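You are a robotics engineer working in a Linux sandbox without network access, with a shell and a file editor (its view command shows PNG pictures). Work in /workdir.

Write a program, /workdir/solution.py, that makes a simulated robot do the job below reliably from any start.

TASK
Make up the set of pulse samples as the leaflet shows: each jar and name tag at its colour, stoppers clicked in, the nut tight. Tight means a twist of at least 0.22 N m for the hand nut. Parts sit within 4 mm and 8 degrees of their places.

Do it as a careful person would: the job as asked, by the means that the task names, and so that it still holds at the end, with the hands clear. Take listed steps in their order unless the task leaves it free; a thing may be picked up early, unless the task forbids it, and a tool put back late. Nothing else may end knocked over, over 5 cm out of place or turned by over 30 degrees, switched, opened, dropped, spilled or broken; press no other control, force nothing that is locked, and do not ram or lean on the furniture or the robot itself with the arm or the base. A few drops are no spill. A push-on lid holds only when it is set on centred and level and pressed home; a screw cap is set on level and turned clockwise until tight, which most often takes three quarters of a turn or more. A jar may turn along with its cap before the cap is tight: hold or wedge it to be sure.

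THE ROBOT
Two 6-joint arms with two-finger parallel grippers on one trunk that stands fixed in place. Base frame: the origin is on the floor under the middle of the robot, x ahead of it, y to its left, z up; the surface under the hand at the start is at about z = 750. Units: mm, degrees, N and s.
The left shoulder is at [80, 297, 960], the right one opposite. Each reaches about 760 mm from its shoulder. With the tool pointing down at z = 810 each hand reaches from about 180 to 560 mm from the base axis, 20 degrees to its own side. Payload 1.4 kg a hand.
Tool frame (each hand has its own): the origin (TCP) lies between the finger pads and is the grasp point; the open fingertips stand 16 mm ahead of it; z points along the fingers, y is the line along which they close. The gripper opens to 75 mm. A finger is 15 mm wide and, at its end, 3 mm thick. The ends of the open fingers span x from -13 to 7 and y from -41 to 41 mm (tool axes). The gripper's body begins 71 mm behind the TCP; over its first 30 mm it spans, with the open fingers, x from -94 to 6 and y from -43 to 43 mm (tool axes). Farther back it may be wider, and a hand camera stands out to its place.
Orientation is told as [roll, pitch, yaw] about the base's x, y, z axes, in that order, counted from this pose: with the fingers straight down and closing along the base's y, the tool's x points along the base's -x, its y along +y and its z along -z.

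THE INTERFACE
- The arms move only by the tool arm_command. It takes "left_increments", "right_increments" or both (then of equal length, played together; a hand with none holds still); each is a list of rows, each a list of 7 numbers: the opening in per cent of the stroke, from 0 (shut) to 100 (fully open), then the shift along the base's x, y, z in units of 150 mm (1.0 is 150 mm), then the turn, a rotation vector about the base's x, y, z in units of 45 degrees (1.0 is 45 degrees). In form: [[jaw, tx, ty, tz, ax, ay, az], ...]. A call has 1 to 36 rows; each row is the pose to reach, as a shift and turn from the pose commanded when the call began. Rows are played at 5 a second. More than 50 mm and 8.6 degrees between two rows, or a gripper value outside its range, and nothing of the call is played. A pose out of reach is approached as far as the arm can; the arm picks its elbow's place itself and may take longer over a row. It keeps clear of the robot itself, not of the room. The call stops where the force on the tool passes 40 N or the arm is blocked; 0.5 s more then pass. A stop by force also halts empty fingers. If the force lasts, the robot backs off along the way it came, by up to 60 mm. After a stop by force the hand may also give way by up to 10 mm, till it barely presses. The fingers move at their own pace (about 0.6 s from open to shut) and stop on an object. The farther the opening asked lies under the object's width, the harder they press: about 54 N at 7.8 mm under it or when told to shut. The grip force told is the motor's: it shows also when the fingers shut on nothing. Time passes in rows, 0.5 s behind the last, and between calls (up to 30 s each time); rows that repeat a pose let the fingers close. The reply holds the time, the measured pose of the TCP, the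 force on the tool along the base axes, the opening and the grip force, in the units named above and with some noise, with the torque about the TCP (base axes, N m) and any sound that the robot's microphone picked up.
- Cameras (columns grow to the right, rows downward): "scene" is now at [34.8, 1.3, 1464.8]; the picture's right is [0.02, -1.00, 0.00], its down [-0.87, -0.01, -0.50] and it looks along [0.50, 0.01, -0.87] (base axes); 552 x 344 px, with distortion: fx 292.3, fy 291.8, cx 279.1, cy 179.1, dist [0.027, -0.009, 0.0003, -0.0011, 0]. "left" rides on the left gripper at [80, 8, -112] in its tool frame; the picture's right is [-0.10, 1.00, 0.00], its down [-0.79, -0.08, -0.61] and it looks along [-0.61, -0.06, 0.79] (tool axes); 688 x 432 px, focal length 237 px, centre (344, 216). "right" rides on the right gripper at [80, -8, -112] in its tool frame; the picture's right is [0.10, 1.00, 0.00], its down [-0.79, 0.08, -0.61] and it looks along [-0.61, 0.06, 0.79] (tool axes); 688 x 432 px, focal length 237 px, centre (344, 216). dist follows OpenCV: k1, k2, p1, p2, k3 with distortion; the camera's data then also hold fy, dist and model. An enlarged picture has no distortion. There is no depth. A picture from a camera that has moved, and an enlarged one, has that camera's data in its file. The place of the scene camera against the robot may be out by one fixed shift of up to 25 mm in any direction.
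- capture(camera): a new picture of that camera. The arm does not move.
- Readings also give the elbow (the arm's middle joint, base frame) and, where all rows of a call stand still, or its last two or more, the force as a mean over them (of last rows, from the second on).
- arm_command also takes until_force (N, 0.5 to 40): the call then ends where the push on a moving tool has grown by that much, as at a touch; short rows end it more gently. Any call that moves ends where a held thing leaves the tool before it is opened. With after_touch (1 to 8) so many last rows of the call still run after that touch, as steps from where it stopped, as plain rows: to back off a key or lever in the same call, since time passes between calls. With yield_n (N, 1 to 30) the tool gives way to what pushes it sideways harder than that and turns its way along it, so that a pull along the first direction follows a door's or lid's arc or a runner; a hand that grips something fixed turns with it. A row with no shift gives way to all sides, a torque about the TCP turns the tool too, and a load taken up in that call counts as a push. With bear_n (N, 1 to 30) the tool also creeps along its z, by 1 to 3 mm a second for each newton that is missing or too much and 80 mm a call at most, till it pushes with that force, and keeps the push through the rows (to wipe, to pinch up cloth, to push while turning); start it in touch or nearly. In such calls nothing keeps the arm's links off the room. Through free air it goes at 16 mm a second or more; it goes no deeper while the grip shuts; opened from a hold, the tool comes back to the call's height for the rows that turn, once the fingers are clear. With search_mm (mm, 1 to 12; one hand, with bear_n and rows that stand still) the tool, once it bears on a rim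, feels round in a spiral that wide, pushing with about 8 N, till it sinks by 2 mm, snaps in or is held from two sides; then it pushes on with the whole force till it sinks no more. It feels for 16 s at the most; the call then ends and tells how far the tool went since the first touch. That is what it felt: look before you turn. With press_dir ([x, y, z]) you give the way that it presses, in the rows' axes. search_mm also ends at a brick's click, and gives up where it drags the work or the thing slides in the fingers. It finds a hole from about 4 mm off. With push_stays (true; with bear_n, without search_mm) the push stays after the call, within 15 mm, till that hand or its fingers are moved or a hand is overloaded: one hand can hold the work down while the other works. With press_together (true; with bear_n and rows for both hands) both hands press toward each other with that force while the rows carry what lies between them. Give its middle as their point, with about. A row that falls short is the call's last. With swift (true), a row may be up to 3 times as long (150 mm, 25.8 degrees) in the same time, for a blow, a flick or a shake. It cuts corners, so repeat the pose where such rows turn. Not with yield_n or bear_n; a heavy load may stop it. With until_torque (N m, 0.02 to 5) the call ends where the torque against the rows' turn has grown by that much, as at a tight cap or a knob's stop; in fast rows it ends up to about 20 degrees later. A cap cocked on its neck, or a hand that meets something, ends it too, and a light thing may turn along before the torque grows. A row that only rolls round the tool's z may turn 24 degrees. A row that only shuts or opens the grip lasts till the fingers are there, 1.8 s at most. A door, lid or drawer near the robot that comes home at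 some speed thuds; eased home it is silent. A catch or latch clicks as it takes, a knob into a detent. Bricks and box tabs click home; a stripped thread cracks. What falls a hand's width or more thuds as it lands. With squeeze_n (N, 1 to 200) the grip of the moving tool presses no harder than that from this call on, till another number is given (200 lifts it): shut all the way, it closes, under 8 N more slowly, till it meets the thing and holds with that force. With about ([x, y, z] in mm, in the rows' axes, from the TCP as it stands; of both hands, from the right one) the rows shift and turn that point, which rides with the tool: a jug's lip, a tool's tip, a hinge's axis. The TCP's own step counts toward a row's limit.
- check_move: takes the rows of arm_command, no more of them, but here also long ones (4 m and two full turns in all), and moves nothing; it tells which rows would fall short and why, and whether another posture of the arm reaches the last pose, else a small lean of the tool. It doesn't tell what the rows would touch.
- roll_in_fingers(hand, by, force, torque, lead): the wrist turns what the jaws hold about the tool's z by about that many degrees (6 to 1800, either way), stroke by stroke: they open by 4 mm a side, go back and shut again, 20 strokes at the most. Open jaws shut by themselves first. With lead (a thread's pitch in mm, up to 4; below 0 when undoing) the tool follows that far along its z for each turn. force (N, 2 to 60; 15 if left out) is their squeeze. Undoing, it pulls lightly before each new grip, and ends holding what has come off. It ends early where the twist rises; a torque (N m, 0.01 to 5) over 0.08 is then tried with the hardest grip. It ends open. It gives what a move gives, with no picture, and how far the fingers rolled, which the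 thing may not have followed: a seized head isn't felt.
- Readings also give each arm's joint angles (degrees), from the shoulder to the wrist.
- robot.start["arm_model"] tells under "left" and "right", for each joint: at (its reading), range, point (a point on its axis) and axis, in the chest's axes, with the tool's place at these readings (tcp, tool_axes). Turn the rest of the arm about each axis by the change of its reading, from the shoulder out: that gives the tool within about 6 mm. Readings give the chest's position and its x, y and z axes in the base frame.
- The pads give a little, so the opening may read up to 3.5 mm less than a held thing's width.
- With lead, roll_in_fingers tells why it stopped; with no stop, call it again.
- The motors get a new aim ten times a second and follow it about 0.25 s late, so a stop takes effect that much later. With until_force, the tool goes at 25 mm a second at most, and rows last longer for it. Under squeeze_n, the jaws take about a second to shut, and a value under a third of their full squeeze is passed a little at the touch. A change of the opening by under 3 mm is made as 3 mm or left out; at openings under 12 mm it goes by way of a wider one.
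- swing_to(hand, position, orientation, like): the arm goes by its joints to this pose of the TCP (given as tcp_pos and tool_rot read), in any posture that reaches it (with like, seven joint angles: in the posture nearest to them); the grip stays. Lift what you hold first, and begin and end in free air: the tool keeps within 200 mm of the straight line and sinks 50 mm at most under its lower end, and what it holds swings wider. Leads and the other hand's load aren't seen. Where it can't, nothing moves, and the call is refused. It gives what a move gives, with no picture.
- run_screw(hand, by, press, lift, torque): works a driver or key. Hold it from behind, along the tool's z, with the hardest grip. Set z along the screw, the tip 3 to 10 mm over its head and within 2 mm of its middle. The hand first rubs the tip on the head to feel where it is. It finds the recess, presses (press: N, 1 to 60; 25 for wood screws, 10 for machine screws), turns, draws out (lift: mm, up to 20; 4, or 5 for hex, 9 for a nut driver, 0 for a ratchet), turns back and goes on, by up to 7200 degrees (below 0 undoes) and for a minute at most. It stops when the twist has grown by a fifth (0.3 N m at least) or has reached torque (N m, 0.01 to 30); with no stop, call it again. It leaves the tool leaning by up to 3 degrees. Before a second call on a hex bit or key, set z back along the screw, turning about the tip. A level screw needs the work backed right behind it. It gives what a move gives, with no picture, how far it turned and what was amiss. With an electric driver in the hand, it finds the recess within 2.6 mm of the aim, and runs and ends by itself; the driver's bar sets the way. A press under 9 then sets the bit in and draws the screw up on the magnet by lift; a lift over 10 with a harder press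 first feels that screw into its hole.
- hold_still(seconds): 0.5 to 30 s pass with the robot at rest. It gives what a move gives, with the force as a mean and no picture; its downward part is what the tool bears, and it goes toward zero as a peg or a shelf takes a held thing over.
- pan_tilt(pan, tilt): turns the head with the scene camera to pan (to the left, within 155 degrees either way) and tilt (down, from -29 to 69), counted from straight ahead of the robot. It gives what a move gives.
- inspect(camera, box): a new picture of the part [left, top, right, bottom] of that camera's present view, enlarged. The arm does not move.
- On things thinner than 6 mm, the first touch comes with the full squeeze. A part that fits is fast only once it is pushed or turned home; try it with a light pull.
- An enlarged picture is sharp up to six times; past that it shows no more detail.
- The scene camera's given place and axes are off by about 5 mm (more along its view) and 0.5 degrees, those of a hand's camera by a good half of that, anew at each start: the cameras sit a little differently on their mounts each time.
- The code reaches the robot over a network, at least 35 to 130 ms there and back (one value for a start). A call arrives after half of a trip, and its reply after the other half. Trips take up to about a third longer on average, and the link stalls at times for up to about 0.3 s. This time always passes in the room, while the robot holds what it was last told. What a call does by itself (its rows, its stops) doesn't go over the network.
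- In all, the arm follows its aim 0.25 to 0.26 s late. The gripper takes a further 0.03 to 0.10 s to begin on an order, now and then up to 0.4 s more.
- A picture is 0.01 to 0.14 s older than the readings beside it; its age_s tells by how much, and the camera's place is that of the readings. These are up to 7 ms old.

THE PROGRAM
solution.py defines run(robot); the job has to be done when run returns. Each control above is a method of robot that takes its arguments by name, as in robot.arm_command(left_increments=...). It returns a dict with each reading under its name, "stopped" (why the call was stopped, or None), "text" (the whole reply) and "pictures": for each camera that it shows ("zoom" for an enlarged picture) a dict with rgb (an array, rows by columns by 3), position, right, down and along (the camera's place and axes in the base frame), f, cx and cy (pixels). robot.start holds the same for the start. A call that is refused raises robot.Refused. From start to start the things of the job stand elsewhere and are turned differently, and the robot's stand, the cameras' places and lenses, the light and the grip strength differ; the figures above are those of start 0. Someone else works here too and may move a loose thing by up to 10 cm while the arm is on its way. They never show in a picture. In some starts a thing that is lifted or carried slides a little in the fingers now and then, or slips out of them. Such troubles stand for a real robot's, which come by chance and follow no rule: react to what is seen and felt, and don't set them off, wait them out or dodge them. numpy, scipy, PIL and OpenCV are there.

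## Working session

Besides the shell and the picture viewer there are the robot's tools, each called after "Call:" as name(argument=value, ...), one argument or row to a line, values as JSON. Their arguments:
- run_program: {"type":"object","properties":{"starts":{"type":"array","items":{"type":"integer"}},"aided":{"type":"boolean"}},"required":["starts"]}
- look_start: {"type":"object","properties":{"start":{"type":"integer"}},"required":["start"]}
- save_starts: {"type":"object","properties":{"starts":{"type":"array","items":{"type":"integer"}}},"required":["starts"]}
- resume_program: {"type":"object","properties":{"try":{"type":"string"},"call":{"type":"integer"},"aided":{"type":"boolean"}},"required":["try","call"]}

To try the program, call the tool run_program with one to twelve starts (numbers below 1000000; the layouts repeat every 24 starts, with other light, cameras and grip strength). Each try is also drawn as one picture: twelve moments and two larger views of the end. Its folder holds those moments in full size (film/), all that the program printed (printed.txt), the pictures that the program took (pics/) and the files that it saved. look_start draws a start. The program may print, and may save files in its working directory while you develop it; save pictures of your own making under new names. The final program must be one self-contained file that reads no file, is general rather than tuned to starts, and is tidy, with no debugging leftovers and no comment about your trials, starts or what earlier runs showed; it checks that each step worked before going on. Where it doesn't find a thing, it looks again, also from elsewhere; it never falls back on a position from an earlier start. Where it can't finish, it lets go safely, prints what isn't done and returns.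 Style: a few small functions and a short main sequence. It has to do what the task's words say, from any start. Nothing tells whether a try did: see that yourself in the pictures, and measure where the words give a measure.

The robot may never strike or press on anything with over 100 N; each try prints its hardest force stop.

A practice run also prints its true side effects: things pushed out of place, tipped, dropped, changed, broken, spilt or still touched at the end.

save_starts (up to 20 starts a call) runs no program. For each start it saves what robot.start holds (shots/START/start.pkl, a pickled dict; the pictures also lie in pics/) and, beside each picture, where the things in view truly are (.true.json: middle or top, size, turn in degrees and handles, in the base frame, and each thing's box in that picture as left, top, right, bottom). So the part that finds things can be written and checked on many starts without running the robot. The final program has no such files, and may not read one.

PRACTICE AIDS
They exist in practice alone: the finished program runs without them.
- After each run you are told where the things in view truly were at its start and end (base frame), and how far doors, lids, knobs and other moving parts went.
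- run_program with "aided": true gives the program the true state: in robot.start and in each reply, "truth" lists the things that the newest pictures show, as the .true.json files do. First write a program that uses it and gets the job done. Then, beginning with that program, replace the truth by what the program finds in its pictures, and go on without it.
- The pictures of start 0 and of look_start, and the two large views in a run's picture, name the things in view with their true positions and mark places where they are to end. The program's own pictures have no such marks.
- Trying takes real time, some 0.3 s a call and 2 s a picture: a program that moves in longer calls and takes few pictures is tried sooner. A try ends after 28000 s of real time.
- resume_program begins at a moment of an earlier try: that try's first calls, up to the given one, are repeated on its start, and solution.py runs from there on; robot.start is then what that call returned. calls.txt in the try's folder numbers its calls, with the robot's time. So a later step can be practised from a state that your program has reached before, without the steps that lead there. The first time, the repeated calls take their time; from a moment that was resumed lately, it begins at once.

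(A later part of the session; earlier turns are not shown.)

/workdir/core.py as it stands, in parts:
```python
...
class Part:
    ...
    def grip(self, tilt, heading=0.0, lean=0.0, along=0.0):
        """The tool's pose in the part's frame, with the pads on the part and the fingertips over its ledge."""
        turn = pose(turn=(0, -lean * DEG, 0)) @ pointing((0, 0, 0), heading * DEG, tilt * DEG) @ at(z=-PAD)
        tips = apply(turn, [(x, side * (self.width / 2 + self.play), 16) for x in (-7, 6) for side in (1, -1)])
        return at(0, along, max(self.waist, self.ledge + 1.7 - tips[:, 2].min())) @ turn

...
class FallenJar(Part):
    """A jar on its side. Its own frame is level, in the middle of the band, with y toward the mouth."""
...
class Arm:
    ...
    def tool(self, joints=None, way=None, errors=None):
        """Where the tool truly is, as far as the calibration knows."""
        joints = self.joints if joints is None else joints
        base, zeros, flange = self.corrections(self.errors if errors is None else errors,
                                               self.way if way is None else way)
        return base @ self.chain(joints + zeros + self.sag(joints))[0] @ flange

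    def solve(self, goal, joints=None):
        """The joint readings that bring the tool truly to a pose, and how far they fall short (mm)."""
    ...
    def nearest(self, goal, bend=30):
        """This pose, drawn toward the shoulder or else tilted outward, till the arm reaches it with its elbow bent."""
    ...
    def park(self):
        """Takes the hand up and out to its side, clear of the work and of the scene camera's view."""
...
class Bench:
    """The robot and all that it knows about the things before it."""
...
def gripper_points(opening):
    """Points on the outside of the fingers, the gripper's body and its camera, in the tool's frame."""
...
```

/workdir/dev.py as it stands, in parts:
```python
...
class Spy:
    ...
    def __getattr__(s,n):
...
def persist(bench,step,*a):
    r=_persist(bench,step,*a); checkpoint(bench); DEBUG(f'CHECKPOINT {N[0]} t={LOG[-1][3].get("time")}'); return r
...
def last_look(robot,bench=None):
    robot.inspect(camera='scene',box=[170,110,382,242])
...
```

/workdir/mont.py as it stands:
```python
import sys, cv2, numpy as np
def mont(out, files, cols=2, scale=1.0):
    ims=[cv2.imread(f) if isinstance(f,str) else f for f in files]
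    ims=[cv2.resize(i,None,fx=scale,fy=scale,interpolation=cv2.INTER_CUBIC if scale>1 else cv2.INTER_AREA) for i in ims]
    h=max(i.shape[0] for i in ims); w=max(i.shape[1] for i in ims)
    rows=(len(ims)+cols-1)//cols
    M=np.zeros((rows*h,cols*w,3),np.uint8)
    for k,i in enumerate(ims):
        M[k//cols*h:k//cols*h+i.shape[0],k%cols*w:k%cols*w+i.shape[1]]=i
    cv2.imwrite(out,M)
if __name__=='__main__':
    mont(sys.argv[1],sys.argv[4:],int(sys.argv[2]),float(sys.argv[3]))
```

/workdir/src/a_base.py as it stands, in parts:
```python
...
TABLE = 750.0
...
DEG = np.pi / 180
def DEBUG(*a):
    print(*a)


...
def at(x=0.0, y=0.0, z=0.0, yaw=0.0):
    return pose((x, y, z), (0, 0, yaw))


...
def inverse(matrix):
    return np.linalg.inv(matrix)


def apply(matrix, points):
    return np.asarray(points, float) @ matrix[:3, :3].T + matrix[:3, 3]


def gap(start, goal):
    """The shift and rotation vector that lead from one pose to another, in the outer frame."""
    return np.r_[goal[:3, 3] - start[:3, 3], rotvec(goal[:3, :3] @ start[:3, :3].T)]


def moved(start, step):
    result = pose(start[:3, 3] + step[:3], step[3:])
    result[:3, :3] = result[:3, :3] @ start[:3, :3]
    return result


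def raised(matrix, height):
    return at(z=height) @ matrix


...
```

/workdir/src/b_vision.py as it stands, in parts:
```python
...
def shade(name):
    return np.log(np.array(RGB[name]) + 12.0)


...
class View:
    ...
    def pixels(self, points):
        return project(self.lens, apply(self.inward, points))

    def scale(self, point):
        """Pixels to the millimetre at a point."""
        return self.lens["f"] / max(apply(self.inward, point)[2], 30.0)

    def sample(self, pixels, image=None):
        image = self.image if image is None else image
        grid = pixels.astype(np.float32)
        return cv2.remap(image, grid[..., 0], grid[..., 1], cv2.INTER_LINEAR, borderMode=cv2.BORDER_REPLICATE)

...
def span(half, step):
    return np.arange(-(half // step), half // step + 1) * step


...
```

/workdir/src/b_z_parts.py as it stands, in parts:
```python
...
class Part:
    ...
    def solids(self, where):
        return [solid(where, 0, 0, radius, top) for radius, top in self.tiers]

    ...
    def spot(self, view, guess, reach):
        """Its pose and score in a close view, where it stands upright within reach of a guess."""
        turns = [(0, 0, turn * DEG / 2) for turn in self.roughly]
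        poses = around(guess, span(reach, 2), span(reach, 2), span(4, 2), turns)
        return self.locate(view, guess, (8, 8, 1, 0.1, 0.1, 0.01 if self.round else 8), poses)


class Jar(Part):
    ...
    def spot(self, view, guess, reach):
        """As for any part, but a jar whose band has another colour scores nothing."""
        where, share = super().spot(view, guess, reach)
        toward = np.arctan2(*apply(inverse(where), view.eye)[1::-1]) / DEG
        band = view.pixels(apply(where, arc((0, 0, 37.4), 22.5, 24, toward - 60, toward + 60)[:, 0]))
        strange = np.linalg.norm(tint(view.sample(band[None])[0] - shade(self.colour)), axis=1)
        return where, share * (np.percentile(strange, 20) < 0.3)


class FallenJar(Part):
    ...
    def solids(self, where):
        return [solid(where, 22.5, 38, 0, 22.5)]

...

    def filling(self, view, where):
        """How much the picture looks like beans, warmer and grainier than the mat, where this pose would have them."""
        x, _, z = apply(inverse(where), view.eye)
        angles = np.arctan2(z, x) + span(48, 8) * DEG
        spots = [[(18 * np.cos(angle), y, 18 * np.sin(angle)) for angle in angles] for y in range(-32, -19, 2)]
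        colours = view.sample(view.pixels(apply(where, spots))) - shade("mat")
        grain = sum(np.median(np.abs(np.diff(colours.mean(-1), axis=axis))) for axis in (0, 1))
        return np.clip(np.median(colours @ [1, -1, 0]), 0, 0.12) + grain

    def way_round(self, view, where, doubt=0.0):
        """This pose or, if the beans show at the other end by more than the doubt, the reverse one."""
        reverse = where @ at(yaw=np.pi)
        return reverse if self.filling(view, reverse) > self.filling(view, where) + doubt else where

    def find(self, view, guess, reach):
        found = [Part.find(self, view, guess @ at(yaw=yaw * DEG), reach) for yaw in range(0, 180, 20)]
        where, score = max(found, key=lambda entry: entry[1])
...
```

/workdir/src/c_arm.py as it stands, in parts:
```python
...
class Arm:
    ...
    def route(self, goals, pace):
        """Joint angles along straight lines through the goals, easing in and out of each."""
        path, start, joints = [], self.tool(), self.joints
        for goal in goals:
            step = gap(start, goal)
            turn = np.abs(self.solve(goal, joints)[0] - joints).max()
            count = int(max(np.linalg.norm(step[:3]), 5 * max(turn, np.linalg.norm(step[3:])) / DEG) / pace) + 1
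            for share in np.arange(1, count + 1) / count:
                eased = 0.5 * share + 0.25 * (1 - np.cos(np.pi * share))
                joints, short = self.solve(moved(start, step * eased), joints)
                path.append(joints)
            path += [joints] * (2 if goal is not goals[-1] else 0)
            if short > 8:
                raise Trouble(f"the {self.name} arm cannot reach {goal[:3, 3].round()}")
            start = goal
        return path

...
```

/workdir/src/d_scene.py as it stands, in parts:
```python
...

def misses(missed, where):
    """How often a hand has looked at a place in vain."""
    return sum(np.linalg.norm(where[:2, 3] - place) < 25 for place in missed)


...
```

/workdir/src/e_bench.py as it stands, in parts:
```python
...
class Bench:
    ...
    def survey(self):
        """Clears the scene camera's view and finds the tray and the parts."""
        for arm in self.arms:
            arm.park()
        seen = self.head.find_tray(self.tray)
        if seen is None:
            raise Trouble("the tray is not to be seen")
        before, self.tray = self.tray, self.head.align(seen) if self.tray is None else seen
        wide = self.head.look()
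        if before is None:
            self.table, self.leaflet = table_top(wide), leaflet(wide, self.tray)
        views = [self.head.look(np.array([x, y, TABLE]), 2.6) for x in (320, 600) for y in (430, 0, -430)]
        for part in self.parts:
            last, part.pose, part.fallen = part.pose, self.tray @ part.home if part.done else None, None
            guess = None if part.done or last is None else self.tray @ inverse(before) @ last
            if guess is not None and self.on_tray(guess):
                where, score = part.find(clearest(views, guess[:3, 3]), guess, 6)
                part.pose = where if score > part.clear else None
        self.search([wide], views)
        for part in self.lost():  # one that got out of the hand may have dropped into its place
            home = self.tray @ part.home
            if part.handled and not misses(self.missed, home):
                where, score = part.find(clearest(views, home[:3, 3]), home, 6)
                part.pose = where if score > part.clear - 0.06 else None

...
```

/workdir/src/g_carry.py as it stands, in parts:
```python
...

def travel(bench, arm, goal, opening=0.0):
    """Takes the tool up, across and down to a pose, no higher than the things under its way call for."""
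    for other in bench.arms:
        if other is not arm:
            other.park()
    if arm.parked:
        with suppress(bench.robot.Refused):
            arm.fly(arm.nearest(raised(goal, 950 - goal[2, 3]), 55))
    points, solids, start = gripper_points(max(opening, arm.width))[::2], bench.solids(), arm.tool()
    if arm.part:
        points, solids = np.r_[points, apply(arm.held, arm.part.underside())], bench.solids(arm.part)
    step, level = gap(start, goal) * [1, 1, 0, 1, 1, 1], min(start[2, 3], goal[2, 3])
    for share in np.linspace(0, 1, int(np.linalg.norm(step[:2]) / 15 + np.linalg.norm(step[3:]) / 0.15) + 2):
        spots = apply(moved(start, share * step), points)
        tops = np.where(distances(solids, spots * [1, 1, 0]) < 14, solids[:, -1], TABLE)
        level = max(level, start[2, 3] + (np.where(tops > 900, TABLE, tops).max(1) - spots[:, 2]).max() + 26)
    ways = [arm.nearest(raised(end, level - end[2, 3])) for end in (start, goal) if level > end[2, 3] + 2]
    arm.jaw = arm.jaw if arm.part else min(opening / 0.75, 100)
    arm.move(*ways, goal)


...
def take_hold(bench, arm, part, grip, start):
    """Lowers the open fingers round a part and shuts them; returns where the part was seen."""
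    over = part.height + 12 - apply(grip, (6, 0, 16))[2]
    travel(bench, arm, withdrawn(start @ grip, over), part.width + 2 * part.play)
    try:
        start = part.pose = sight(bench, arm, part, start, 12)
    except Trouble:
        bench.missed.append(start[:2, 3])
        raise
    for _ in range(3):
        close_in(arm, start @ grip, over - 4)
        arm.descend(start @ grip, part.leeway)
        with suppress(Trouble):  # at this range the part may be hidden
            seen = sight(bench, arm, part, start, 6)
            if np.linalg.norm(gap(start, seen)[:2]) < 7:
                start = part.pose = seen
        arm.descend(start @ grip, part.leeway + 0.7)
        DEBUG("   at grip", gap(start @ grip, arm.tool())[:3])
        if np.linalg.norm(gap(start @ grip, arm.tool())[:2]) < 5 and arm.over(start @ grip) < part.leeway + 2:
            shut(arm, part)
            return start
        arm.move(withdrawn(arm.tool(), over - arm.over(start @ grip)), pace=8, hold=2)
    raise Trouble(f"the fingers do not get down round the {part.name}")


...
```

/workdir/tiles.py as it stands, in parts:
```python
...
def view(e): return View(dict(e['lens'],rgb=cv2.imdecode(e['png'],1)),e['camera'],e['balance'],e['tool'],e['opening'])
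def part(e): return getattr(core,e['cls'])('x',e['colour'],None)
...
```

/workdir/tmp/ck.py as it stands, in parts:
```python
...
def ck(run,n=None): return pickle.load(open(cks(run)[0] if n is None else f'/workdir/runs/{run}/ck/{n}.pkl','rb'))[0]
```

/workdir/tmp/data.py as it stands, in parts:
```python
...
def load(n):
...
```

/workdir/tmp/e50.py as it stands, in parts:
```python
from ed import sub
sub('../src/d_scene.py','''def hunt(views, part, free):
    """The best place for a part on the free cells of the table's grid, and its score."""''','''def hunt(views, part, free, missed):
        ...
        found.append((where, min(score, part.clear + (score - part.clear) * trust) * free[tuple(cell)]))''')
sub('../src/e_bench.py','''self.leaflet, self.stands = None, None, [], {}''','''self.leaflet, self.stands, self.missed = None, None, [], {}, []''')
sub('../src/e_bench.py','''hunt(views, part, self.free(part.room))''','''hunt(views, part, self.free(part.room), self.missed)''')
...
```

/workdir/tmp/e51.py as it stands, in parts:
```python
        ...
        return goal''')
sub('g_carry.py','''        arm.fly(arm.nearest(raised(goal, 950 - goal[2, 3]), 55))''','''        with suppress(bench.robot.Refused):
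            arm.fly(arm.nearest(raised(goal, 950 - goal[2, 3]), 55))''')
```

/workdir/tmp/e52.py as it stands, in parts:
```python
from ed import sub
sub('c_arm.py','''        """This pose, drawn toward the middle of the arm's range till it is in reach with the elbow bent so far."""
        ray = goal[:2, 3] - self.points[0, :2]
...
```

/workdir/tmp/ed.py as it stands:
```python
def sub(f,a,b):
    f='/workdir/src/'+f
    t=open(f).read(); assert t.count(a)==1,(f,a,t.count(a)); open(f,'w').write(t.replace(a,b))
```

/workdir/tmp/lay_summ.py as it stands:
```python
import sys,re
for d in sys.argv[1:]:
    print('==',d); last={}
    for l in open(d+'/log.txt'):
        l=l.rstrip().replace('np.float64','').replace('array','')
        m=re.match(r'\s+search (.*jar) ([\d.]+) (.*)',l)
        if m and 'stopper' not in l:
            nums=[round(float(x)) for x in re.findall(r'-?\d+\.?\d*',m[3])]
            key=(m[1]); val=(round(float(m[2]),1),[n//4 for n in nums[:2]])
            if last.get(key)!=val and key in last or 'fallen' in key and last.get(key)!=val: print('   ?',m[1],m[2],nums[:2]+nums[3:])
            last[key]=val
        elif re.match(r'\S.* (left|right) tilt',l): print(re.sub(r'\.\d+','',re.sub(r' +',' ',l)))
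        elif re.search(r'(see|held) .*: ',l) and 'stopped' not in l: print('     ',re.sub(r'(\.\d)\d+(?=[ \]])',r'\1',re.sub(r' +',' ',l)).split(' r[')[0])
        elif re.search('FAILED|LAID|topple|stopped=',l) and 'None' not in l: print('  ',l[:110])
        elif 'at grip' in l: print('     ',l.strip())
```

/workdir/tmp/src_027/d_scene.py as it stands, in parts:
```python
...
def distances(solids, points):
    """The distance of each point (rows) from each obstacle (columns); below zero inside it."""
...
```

```bash
cd /workdir/tmp && cp -r ../src src_057 && cat ck.py && python3 - <<'E'
from ed import sub
sub('b_z_parts.py','''    def filling(self, view, where):
        """How much the picture looks like beans, warmer and grainier than the mat, where this pose would have them."""
        x, _, z = apply(inverse(where), view.eye)
        angles = np.arctan2(z, x) + span(48, 8) * DEG
        spots = [[(18 * np.cos(angle), y, 18 * np.sin(angle)) for angle in angles] for y in range(-32, -19, 2)]
        colours = view.sample(view.pixels(apply(where, spots))) - shade("mat")
        grain = sum(np.median(np.abs(np.diff(colours.mean(-1), axis=axis))) for axis in (0, 1))
        return np.clip(np.median(colours @ [1, -1, 0]), 0, 0.12) + grain

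    def way_round(self, view, where, doubt=0.0):
        """This pose or, if the beans show at the other end by more than the doubt, the reverse one."""
        reverse = where @ at(yaw=np.pi)
        return reverse if self.filling(view, reverse) > self.filling(view, where) + doubt else where
''','''    def filling(self, view, where):
        """How much the picture looks like beans, warmer and grainier than the mat, where this pose would have them.

        The end that faces the camera counts for less, as beans also show through the mouth.
        """
        x, ahead, z = view.ray(where)
        angles = np.arctan2(z, x) + span(48, 8) * DEG
        spots = [[(18 * np.cos(angle), y, 18 * np.sin(angle)) for angle in angles] for y in range(-32, -19, 2)]
        colours = view.sample(view.pixels(apply(where, spots))) - shade("mat")
        grain = sum(np.median(np.abs(np.diff(colours.mean(-1), axis=axis))) for axis in (0, 1))
        return np.clip(np.median(colours @ [1, -1, 0]), 0, 0.12) + grain + 0.07 * ahead

    def way_round(self, view, where):
        """This pose or the reverse one, whichever has the beans where they show."""
        return max(where, where @ at(yaw=np.pi), key=lambda lying: self.filling(view, lying))
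''')
sub('b_z_parts.py','''        where, share = super().spot(view, guess, reach)
        return self.way_round(view, where, 0.03), share
''','''        """As for any part; a view from its side also tells which way round it lies."""
        where, share = super().spot(view, guess, reach)
        return self.way_round(view, where) if abs(view.ray(where)[1]) < 0.25 else where, share
''')
sub('b_vision.py','''    def scale(self, point):''','''    def ray(self, where):
        """The way from a pose to the camera, in that pose's axes."""
        eye = apply(inverse(where), self.eye)
        return eye / np.linalg.norm(eye)

    def scale(self, point):''')
sub('d_scene.py','''def misses(missed, where):
    """How often a hand has looked at a place in vain."""
    return sum(np.linalg.norm(where[:2, 3] - place) < 25 for place in missed)
''','''def misses(missed, part, where):
    """How often a hand has looked at a place in vain for a part of this kind."""
    return sum(np.linalg.norm(where[:2, 3] - place) < 25 for other, place in missed
               if type(other) is type(part) and other.colour == part.colour)
''')
sub('d_scene.py','misses(missed, where)','misses(missed, part, where)')
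sub('e_bench.py','misses(self.missed, home)','misses(self.missed, part, home)')
sub('g_carry.py','bench.missed.append(start[:2, 3])','bench.missed.append((part, start[:2, 3]))')
sub('g_carry.py','''def travel(bench, arm, goal, opening=0.0):''','''def headroom(start, goal, points, solids):
    """The height at which the tool, with these points, clears what stands under its way between two poses."""
    step, level = gap(start, goal) * [1, 1, 0, 1, 1, 1], min(start[2, 3], goal[2, 3])
    for share in np.linspace(0, 1, int(np.linalg.norm(step[:2]) / 15 + np.linalg.norm(step[3:]) / 0.15) + 2):
        spots = apply(moved(start, share * step), points)
        tops = np.where(distances(solids, spots * [1, 1, 0]) < 14, solids[:, -1], TABLE)
        level = max(level, start[2, 3] + (np.where(tops > 900, TABLE, tops).max(1) - spots[:, 2]).max() + 26)
    return level


def travel(bench, arm, goal, opening=0.0):''')
sub('g_carry.py','''    points, solids, start = gripper_points(max(opening, arm.width))[::2], bench.solids(), arm.tool()
''','''    points, solids, stops = gripper_points(max(opening, arm.width))[::2], bench.solids(), [arm.tool(), goal]
''')
sub('g_carry.py','''    step, level = gap(start, goal) * [1, 1, 0, 1, 1, 1], min(start[2, 3], goal[2, 3])
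    for share in np.linspace(0, 1, int(np.linalg.norm(step[:2]) / 15 + np.linalg.norm(step[3:]) / 0.15) + 2):
        spots = apply(moved(start, share * step), points)
        tops = np.where(distances(solids, spots * [1, 1, 0]) < 14, solids[:, -1], TABLE)
        level = max(level, start[2, 3] + (np.where(tops > 900, TABLE, tops).max(1) - spots[:, 2]).max() + 26)
    ways = [arm.nearest(raised(end, level - end[2, 3])) for end in (start, goal) if level > end[2, 3] + 2]
''','''    change = arm.solve(goal)[0] - arm.joints
    if abs(change[5] - change[0]) > 140 * DEG:  # the short way round may lead beyond the wrist's range
        halfway = arm.tool(arm.joints + change / 2)
        stops.insert(1, raised(halfway, min(stop[2, 3] for stop in stops) - 3 - halfway[2, 3]))
    level = max(headroom(*leg, points, solids) for leg in zip(stops, stops[1:]))
    ways = [arm.nearest(raised(stop, level - stop[2, 3])) for stop in stops if level > stop[2, 3] + 2]
''')
E
python3 - <<'E'
import pickle,numpy as np
s=pickle.load(open('/workdir/shots/0/start.pkl','rb'))
for k in ('left','right'): print(s['arm_model'][k]['range'], np.round(s['arm_model'][k]['axis'],2).tolist())
E
```

```text
import sys,pickle,glob,json,cv2,numpy as np,__main__
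sys.path.insert(0,'/workdir')
import core
from core import *
class Refused(Exception): pass
__main__.Refused=Refused
def cks(run): return sorted(glob.glob(f'/workdir/runs/{run}/ck/*.pkl'),key=lambda f:int(f.split('/')[-1][:-4]))
def ck(run,n=None): return pickle.load(open(cks(run)[0] if n is None else f'/workdir/runs/{run}/ck/{n}.pkl','rb'))[0]
[[-148.0, 173.0], [-88.0, 118.0], [0.0, 0.0], [2.0, 175.0], [-88.0, 88.0], [2.0, 178.0], [-118.0, 118.0]] [[0.0, 0.0, -1.0], [0.17, 0.99, 0.0], [0.0, 0.0, 0.0], [0.17, 0.99, 0.0], [0.17, 0.99, 0.0], [0.99, -0.17, 0.0], [-0.0, -0.0, 1.0]]
[[-148.0, 173.0], [-88.0, 118.0], [0.0, 0.0], [2.0, 175.0], [-88.0, 88.0], [2.0, 178.0], [-118.0, 118.0]] [[0.0, 0.0, 1.0], [0.39, 0.92, 0.0], [0.0, 0.0, 0.0], [0.39, 0.92, 0.0], [0.39, 0.92, 0.0], [-0.92, 0.39, 0.02], [-0.02, 0.01, -1.0]]
```

```bash
cd /workdir/tmp && python3 - <<'E'
from ed import sub
sub('g_carry.py','''    step, level = gap(start, goal) * [1, 1, 0, 1, 1, 1], min(start[2, 3], goal[2, 3])
''','''    step, level = gap(start, goal) * [1, 1, 0, 1, 1, 1], TABLE
''')
sub('g_carry.py','''    change = arm.solve(goal)[0] - arm.joints
    if abs(change[5] - change[0]) > 140 * DEG:  # the short way round may lead beyond the wrist's range
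        halfway = arm.tool(arm.joints + change / 2)
        stops.insert(1, raised(halfway, min(stop[2, 3] for stop in stops) - 3 - halfway[2, 3]))
    level = max(headroom(*leg, points, solids) for leg in zip(stops, stops[1:]))
''','''    change, level = arm.solve(goal)[0] - arm.joints, min(stop[2, 3] for stop in stops)
    if abs(change[5] - change[0]) > 140 * DEG:  # the short way round may lead beyond the wrist's range
        halfway = arm.tool(arm.joints + change / 2)
        stops.insert(1, raised(halfway, TABLE - halfway[2, 3]))
    level = max(level, *(headroom(*leg, points, solids) for leg in zip(stops, stops[1:])))
''')
sub('c_arm.py','''                path.append(joints)
            path += [joints] * (2''','''                path.append(joints)
                if short > 8: DEBUG(f'      short {short:.0f} at {share:.2f} to {goal[:3, 3].round()}')
            path += [joints] * (2''')
E
cat ../final.py; sed -n 1,60p plantest.py; cd ..; ./build.sh
```

```text
"""Builds the self-contained solution from src/ (drops the DEBUG lines)."""
import glob,re,sys
text="\n\n\n".join(open(f).read().strip("\n") for f in sorted(glob.glob('src/*.py')))+"\n"
text=text.replace('def DEBUG(*a):\n    print(*a)\n\n\n','')
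text="".join(l for l in text.splitlines(True) if not l.strip().startswith('DEBUG('))
text=text.replace(" as trouble:\n        arm.failures",":\n        arm.failures")
text=re.sub(r"\n+(# -{20})",r"\n\n\n\1",text)
assert 'DEBUG' not in text
open(sys.argv[1],'w').write(text)
compile(text,'s','exec')
print(len(text.splitlines()),'lines; longest',max(map(len,text.splitlines())))
from data import *
import time
for n in map(int,sys.argv[1:]):
    b=state(n); t0=time.time(); out=[]
    L,R=b.arms
    far=lambda a,w: np.hypot(*(w[:2,3]-a.points[0,:2]))
    ps=sorted([p.pose for p in b.stoppers],key=lambda w:far(R,w))
    for p,w in zip(b.stoppers[::-1],ps): p.pose=w
    for p in sorted(b.jars,key=lambda p:far(L,p.pose))+b.stoppers[::-1]+b.tags+[b.bar,b.nut]:
        s=p.name[0] if not isinstance(p,Stopper) else 's'
        for k in range(3):
            try: arm,grip,st,goal=plan(b,p)
            except TypeError: s+='!FAIL'; p.pose=b.tray@p.home; break
            pts=gripper_points(p.width+2*p.play); sol=b.solids(p)
            cl=[]
            for w in (st,goal):
                d=distances(sol,apply(w@grip,pts)).min(0); d=np.sort(d)
                cl.append(d[int(w is goal and p is b.nut)])
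            tilt=np.degrees(np.arccos(-grip[2,2]))
            s+=f' {arm.name[0].upper()}{tilt:.0f}'+(f'({cl[0]:.0f},{cl[1]:.0f})' if min(cl)<4 else '')
            el=[min(arm.solve(w@grip)[0][2],arm.solve(raised(w@grip,30))[0][2])/DEG for w in (st,goal)]
            if min(el)<42: s+=f'[e{el[0]:.0f},{el[1]:.0f}]'
            if p is b.bar: s+=f' lean{np.degrees(np.arcsin(abs(grip[2,1]))):.0f} y{(grip@at(z=PAD))[1,3]:.0f} tab{apply(st@grip,pts)[:,2].min()-TABLE:.1f}'
            p.pose=goal
            if np.linalg.norm(gap(goal,b.tray@p.home)[:3])<1: break
        out.append(s)
    print(n,'|'.join(out),f'{time.time()-t0:.0f}s',flush=True)
```

```bash
cd /workdir && for f in runs/*/log.txt; do awk -v f=$f '/ (left|right) tilt/{p=$0} /stopped=/ && !/stopped=None/ && !/torque/ {print f, substr(p,1,28), substr($0,1,150)}' $f; done | grep -v "twist" | cut -c6-230 | tail -50; grep -il "slip\|left the" runs/*/printed.txt | wc -l
```

```text
018_start6/log.txt stopper of the green jar rig    [244] arm_command stopped=stopped in row 6 (right hand): the arm was blocked; the commanded pose is now the measured one []
020_start24/log.txt RES orange jar left tilt 30     [131] arm_command stopped=stopped in row 4 (left hand): it sank and bears again, or is held from two sides; the commanded pose is now the measured 
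020_start48/log.txt RES stopper of the orange ja    [109] arm_command stopped=stopped in row 4 (right hand): it sank and bears again, or is held from two sides; the commanded pose is now the measured
020_start48/log.txt RES stopper of the orange ja    [188] arm_command stopped=stopped in row 4 (right hand): it sank and bears again, or is held from two sides; the commanded pose is now the measured
020_start72/log.txt RES green name tag left tilt    [153] arm_command stopped=stopped in row 4 (left hand): it sank and bears again, or is held from two sides; the commanded pose is now the measured 
021_start3/log.txt keeper bar left tilt 44 [659    [78] arm_command stopped=stopped in row 9 (left hand): the held thing left the tool; the commanded pose is now the measured one []
028_start118/log.txt hand nut left tilt 35 [659.4    [474] arm_command stopped=stopped in row 7 (left hand): the force on the tool passed its limit at 40 N (the readings are from after the stop); the 
028_start118/log.txt hand nut left tilt 48 [715.8    [509] arm_command stopped=stopped in row 7 (left hand): the force on the tool passed its limit at 40 N (the readings are from after the stop); the 
028_start123/log.txt orange jar left tilt 30 [311    [87] arm_command stopped=stopped in row 5 (left hand): the held thing left the tool; the commanded pose is now the measured one []
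028_start123/log.txt green jar left tilt 15 [487.    [153] arm_command stopped=stopped in row 6 (left hand): the held thing left the tool; the commanded pose is now the measured one []
029_start39/log.txt green jar left tilt 20 [607.    [153] arm_command stopped=stopped in row 10 (left hand): the force on the tool passed its limit at 40 N (the readings are from after the stop); the
030_start108/log.txt keeper bar right tilt 14 [61    [482] arm_command stopped=stopped in row 10 (right hand): the held thing left the tool; the commanded pose is now the measured one []
031_start27/log.txt keeper bar right tilt 34 [65    [74] arm_command stopped=stopped in row 5 (right hand): the held thing left the tool; the commanded pose is now the measured one []
034_start176/log.txt yellow jar left tilt 15 [571    [156] arm_command stopped=stopped in row 10 (left hand): the force on the tool passed its limit at 40 N (the readings are from after the stop); the
034_start179/log.txt white jar left tilt 15 [415.    [87] arm_command stopped=stopped in row 5 (left hand): the held thing left the tool; the commanded pose is now the measured one []
043_start206/log.txt     [200] arm_command stopped=stopped in row 20 (left hand): the arm was blocked; the commanded pose is now the measured one []
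044_start206/log.txt     [200] arm_command stopped=stopped in row 20 (left hand): the arm was blocked; the commanded pose is now the measured one []
045_start206/log.txt     [200] arm_command stopped=stopped in row 20 (left hand): the arm was blocked; the commanded pose is now the measured one []
046_start206/log.txt     [200] arm_command stopped=stopped in row 20 (left hand): the arm was blocked; the commanded pose is now the measured one []
047_start206/log.txt     [208] arm_command stopped=stopped in row 8 (left hand): the arm was blocked; the commanded pose is now the measured one []
051_start243/log.txt red jar left tilt 15 [294.54    [70] arm_command stopped=stopped in row 6 (left hand): the held thing left the tool; the commanded pose is now the measured one []
052_start266/log.txt white jar left tilt 25 [305.    [72] arm_command stopped=stopped in row 5 (left hand): the held thing left the tool; the commanded pose is now the measured one []
052_start270/log.txt green jar left tilt 15 [453.    [142] arm_command stopped=stopped in row 6 (left hand): the held thing left the tool; the commanded pose is now the measured one []
052_start279/log.txt green jar left tilt 20 [611.    [160] arm_command stopped=stopped in row 8 (left hand): the held thing left the tool; the commanded pose is now the measured one []
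057_start293/log.txt     [88] arm_command stopped=stopped in row 9 (left hand): the force on the tool passed its limit at 45 N (the readings are from after the stop); the c
057_start293/log.txt orange jar left tilt 15 [286    [136] arm_command stopped=stopped in row 22 (left hand): the force on the tool passed its limit at 51 N (the readings are from after the stop); the
057_start296/log.txt red jar left tilt 15 [312.02    [145] arm_command stopped=stopped in row 9 (left hand): the force on the tool passed its limit at 41 N (the readings are from after the stop); the 
057_start299/log.txt red jar left tilt 15 [322.53    [134] arm_command stopped=stopped in row 9 (left hand): the force on the tool passed its limit at 46 N (the readings are from after the stop); the 
057_start300/log.txt fallen black jar left tilt 3    [270] swing_to stopped=stopped (left hand): the arm was blocked (hand on the robot's body); the commanded pose is now the measured one []
057_start301/log.txt     [124] arm_command stopped=stopped in row 10 (left hand): the force on the tool passed its limit at 40 N (the readings are from after the stop); the
057_start301/log.txt white jar left tilt 15 [397.    [161] arm_command stopped=stopped in row 10 (left hand): the force on the tool passed its limit at 41 N (the readings are from after the stop); the
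057_start301/log.txt white jar left tilt 15 [397.    [163] arm_command stopped=stopped in row 15 (left hand): the force on the tool passed its limit at 40 N (the readings are from after the stop); the
12
```

```bash
cd /workdir && cat >> dev.py <<'E'

def dropping(count=3):
    """Practice: lets jars go in mid-carry, then fits the jars."""
    @guarded
    def run(robot):
        rng=np.random.default_rng(int(robot.start['pictures']['scene']['rgb'][:9,:9].sum()))
        b=Bench(robot); core.persist(b,prepare)
        left=[count]; dropped=set(); plain=robot.__getattr__('arm_command'); armed=[None]
        def arm_command(**k):
            key=[x for x in k if 'incr' in x][0]; rows=k[key]; arm=b.arms[key.startswith('right')]
            if armed[0] is arm and len(rows)>=10:
                armed[0]=None; n=int(rng.integers(4,min(len(rows)-3,11)))
                rows=[list(r) for r in rows[:n+3]]
                for r in rows[n:]: r[0]=70.0
                plain(**{key:rows}); rep=dict(plain(**{key:[[0.0]*7]*3}))
                DEBUG('   DROPPED',arm.part.name,'row',n,rep[arm.name+'_tcp_pos'],rep.get('heard')); rep['stopped']='the held thing left the tool'
                return rep
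            return plain(**k)
        robot.arm_command=arm_command
        _pick=core.pick
        def pick(bench,arm,part,grip,start):
            _pick(bench,arm,part,grip,start)
            if type(part) is Jar and part not in dropped and left[0] and (rng.random()<0.6 or sum(not j.done and j not in dropped for j in b.jars)<=left[0]):
                left[0]-=1; dropped.add(part); armed[0]=arm
        core.pick=pick
        try:
            while not all(p.done for p in b.jars) and (left[0] or not all(p.done for p in dropped)): core.persist(b,fit_next,b.jars)
            print('all dropped jars are in:',[p.name for p in dropped])
        except Trouble as e: print('gave up',e)
        for a in b.arms: a.park()
        last_look(robot)
    return run
E
sed -i "s/'FAILED|LAID|topple|stopped='/'FAILED|LAID|topple|stopped=|DROPPED|short '/" tmp/lay_summ.py
cat > solution.py <<'E'
import sys; sys.path.insert(0,'/workdir')
from dev import dropping
run=dropping(3)
E
cat > tmp/traveltest.py <<'E'
from ck import *
b=ck('057_start300',215); arm=b.arms[0]; b.arms[1].parked=True; arm.parked=False
np.set_printoptions(precision=0,suppress=True,linewidth=200)
def follow(path,**k):
    for j in path[::3]: print(arm.tool(j)[:3,3], j/DEG)
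arm.follow=follow
f=FallenJar(b.jars[0]); w=at(306,281,773,np.pi)
for h in (90,-90):
    g0=f.grip(0,h); arm.joints=arm.solve(raised(w@g0,40))[0]
    print('from',arm.joints/DEG)
    try: travel(b,arm,raised(w@f.grip(-30,90),35),59)
    except Trouble as e: print(e)
E
cd tmp && python3 traveltest.py
```

```text
from [ 16.   8. 135.  35.  91. -75.]
[306. 281. 820.] [ 18.   9. 134.  35.  94. -73.]
[306. 278. 817.] [ 27.  17. 130.  39. 107. -63.]
[306. 276. 815.] [ 32.  26. 125.  44. 116. -55.]
from [ -5.   6. 137.  35.  91.  84.]
[305. 281. 821.] [ -5.   6. 136.  36.  91.  82.]
[299. 281. 820.] [ -4.   9. 134.  38.  92.  72.]
[292. 281. 820.] [ -1.  11. 131.  40.  94.  59.]
[283. 282. 819.] [  3.  13. 129.  42.  97.  45.]
[275. 282. 818.] [  7.  14. 129.  42. 100.  32.]
[268. 282. 817.] [ 11.  15. 129.  42. 102.  22.]
[264. 282. 817.] [ 14.  15. 130.  42. 103.  15.]
[265. 282. 817.] [ 14.  15. 129.  42. 104.  13.]
[270. 281. 817.] [ 17.  19. 127.  44. 105.   5.]
[278. 280. 817.] [ 21.  22. 124.  46. 107.  -7.]
[286. 279. 817.] [ 25.  25. 122.  47. 110. -20.]
[295. 278. 817.] [ 28.  26. 122.  47. 112. -34.]
[301. 277. 817.] [ 31.  26. 123.  45. 114. -46.]
[306. 276. 817.] [ 32.  26. 125.  44. 116. -55.]
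[306. 276. 815.] [ 32.  26. 125.  44. 116. -55.]
```

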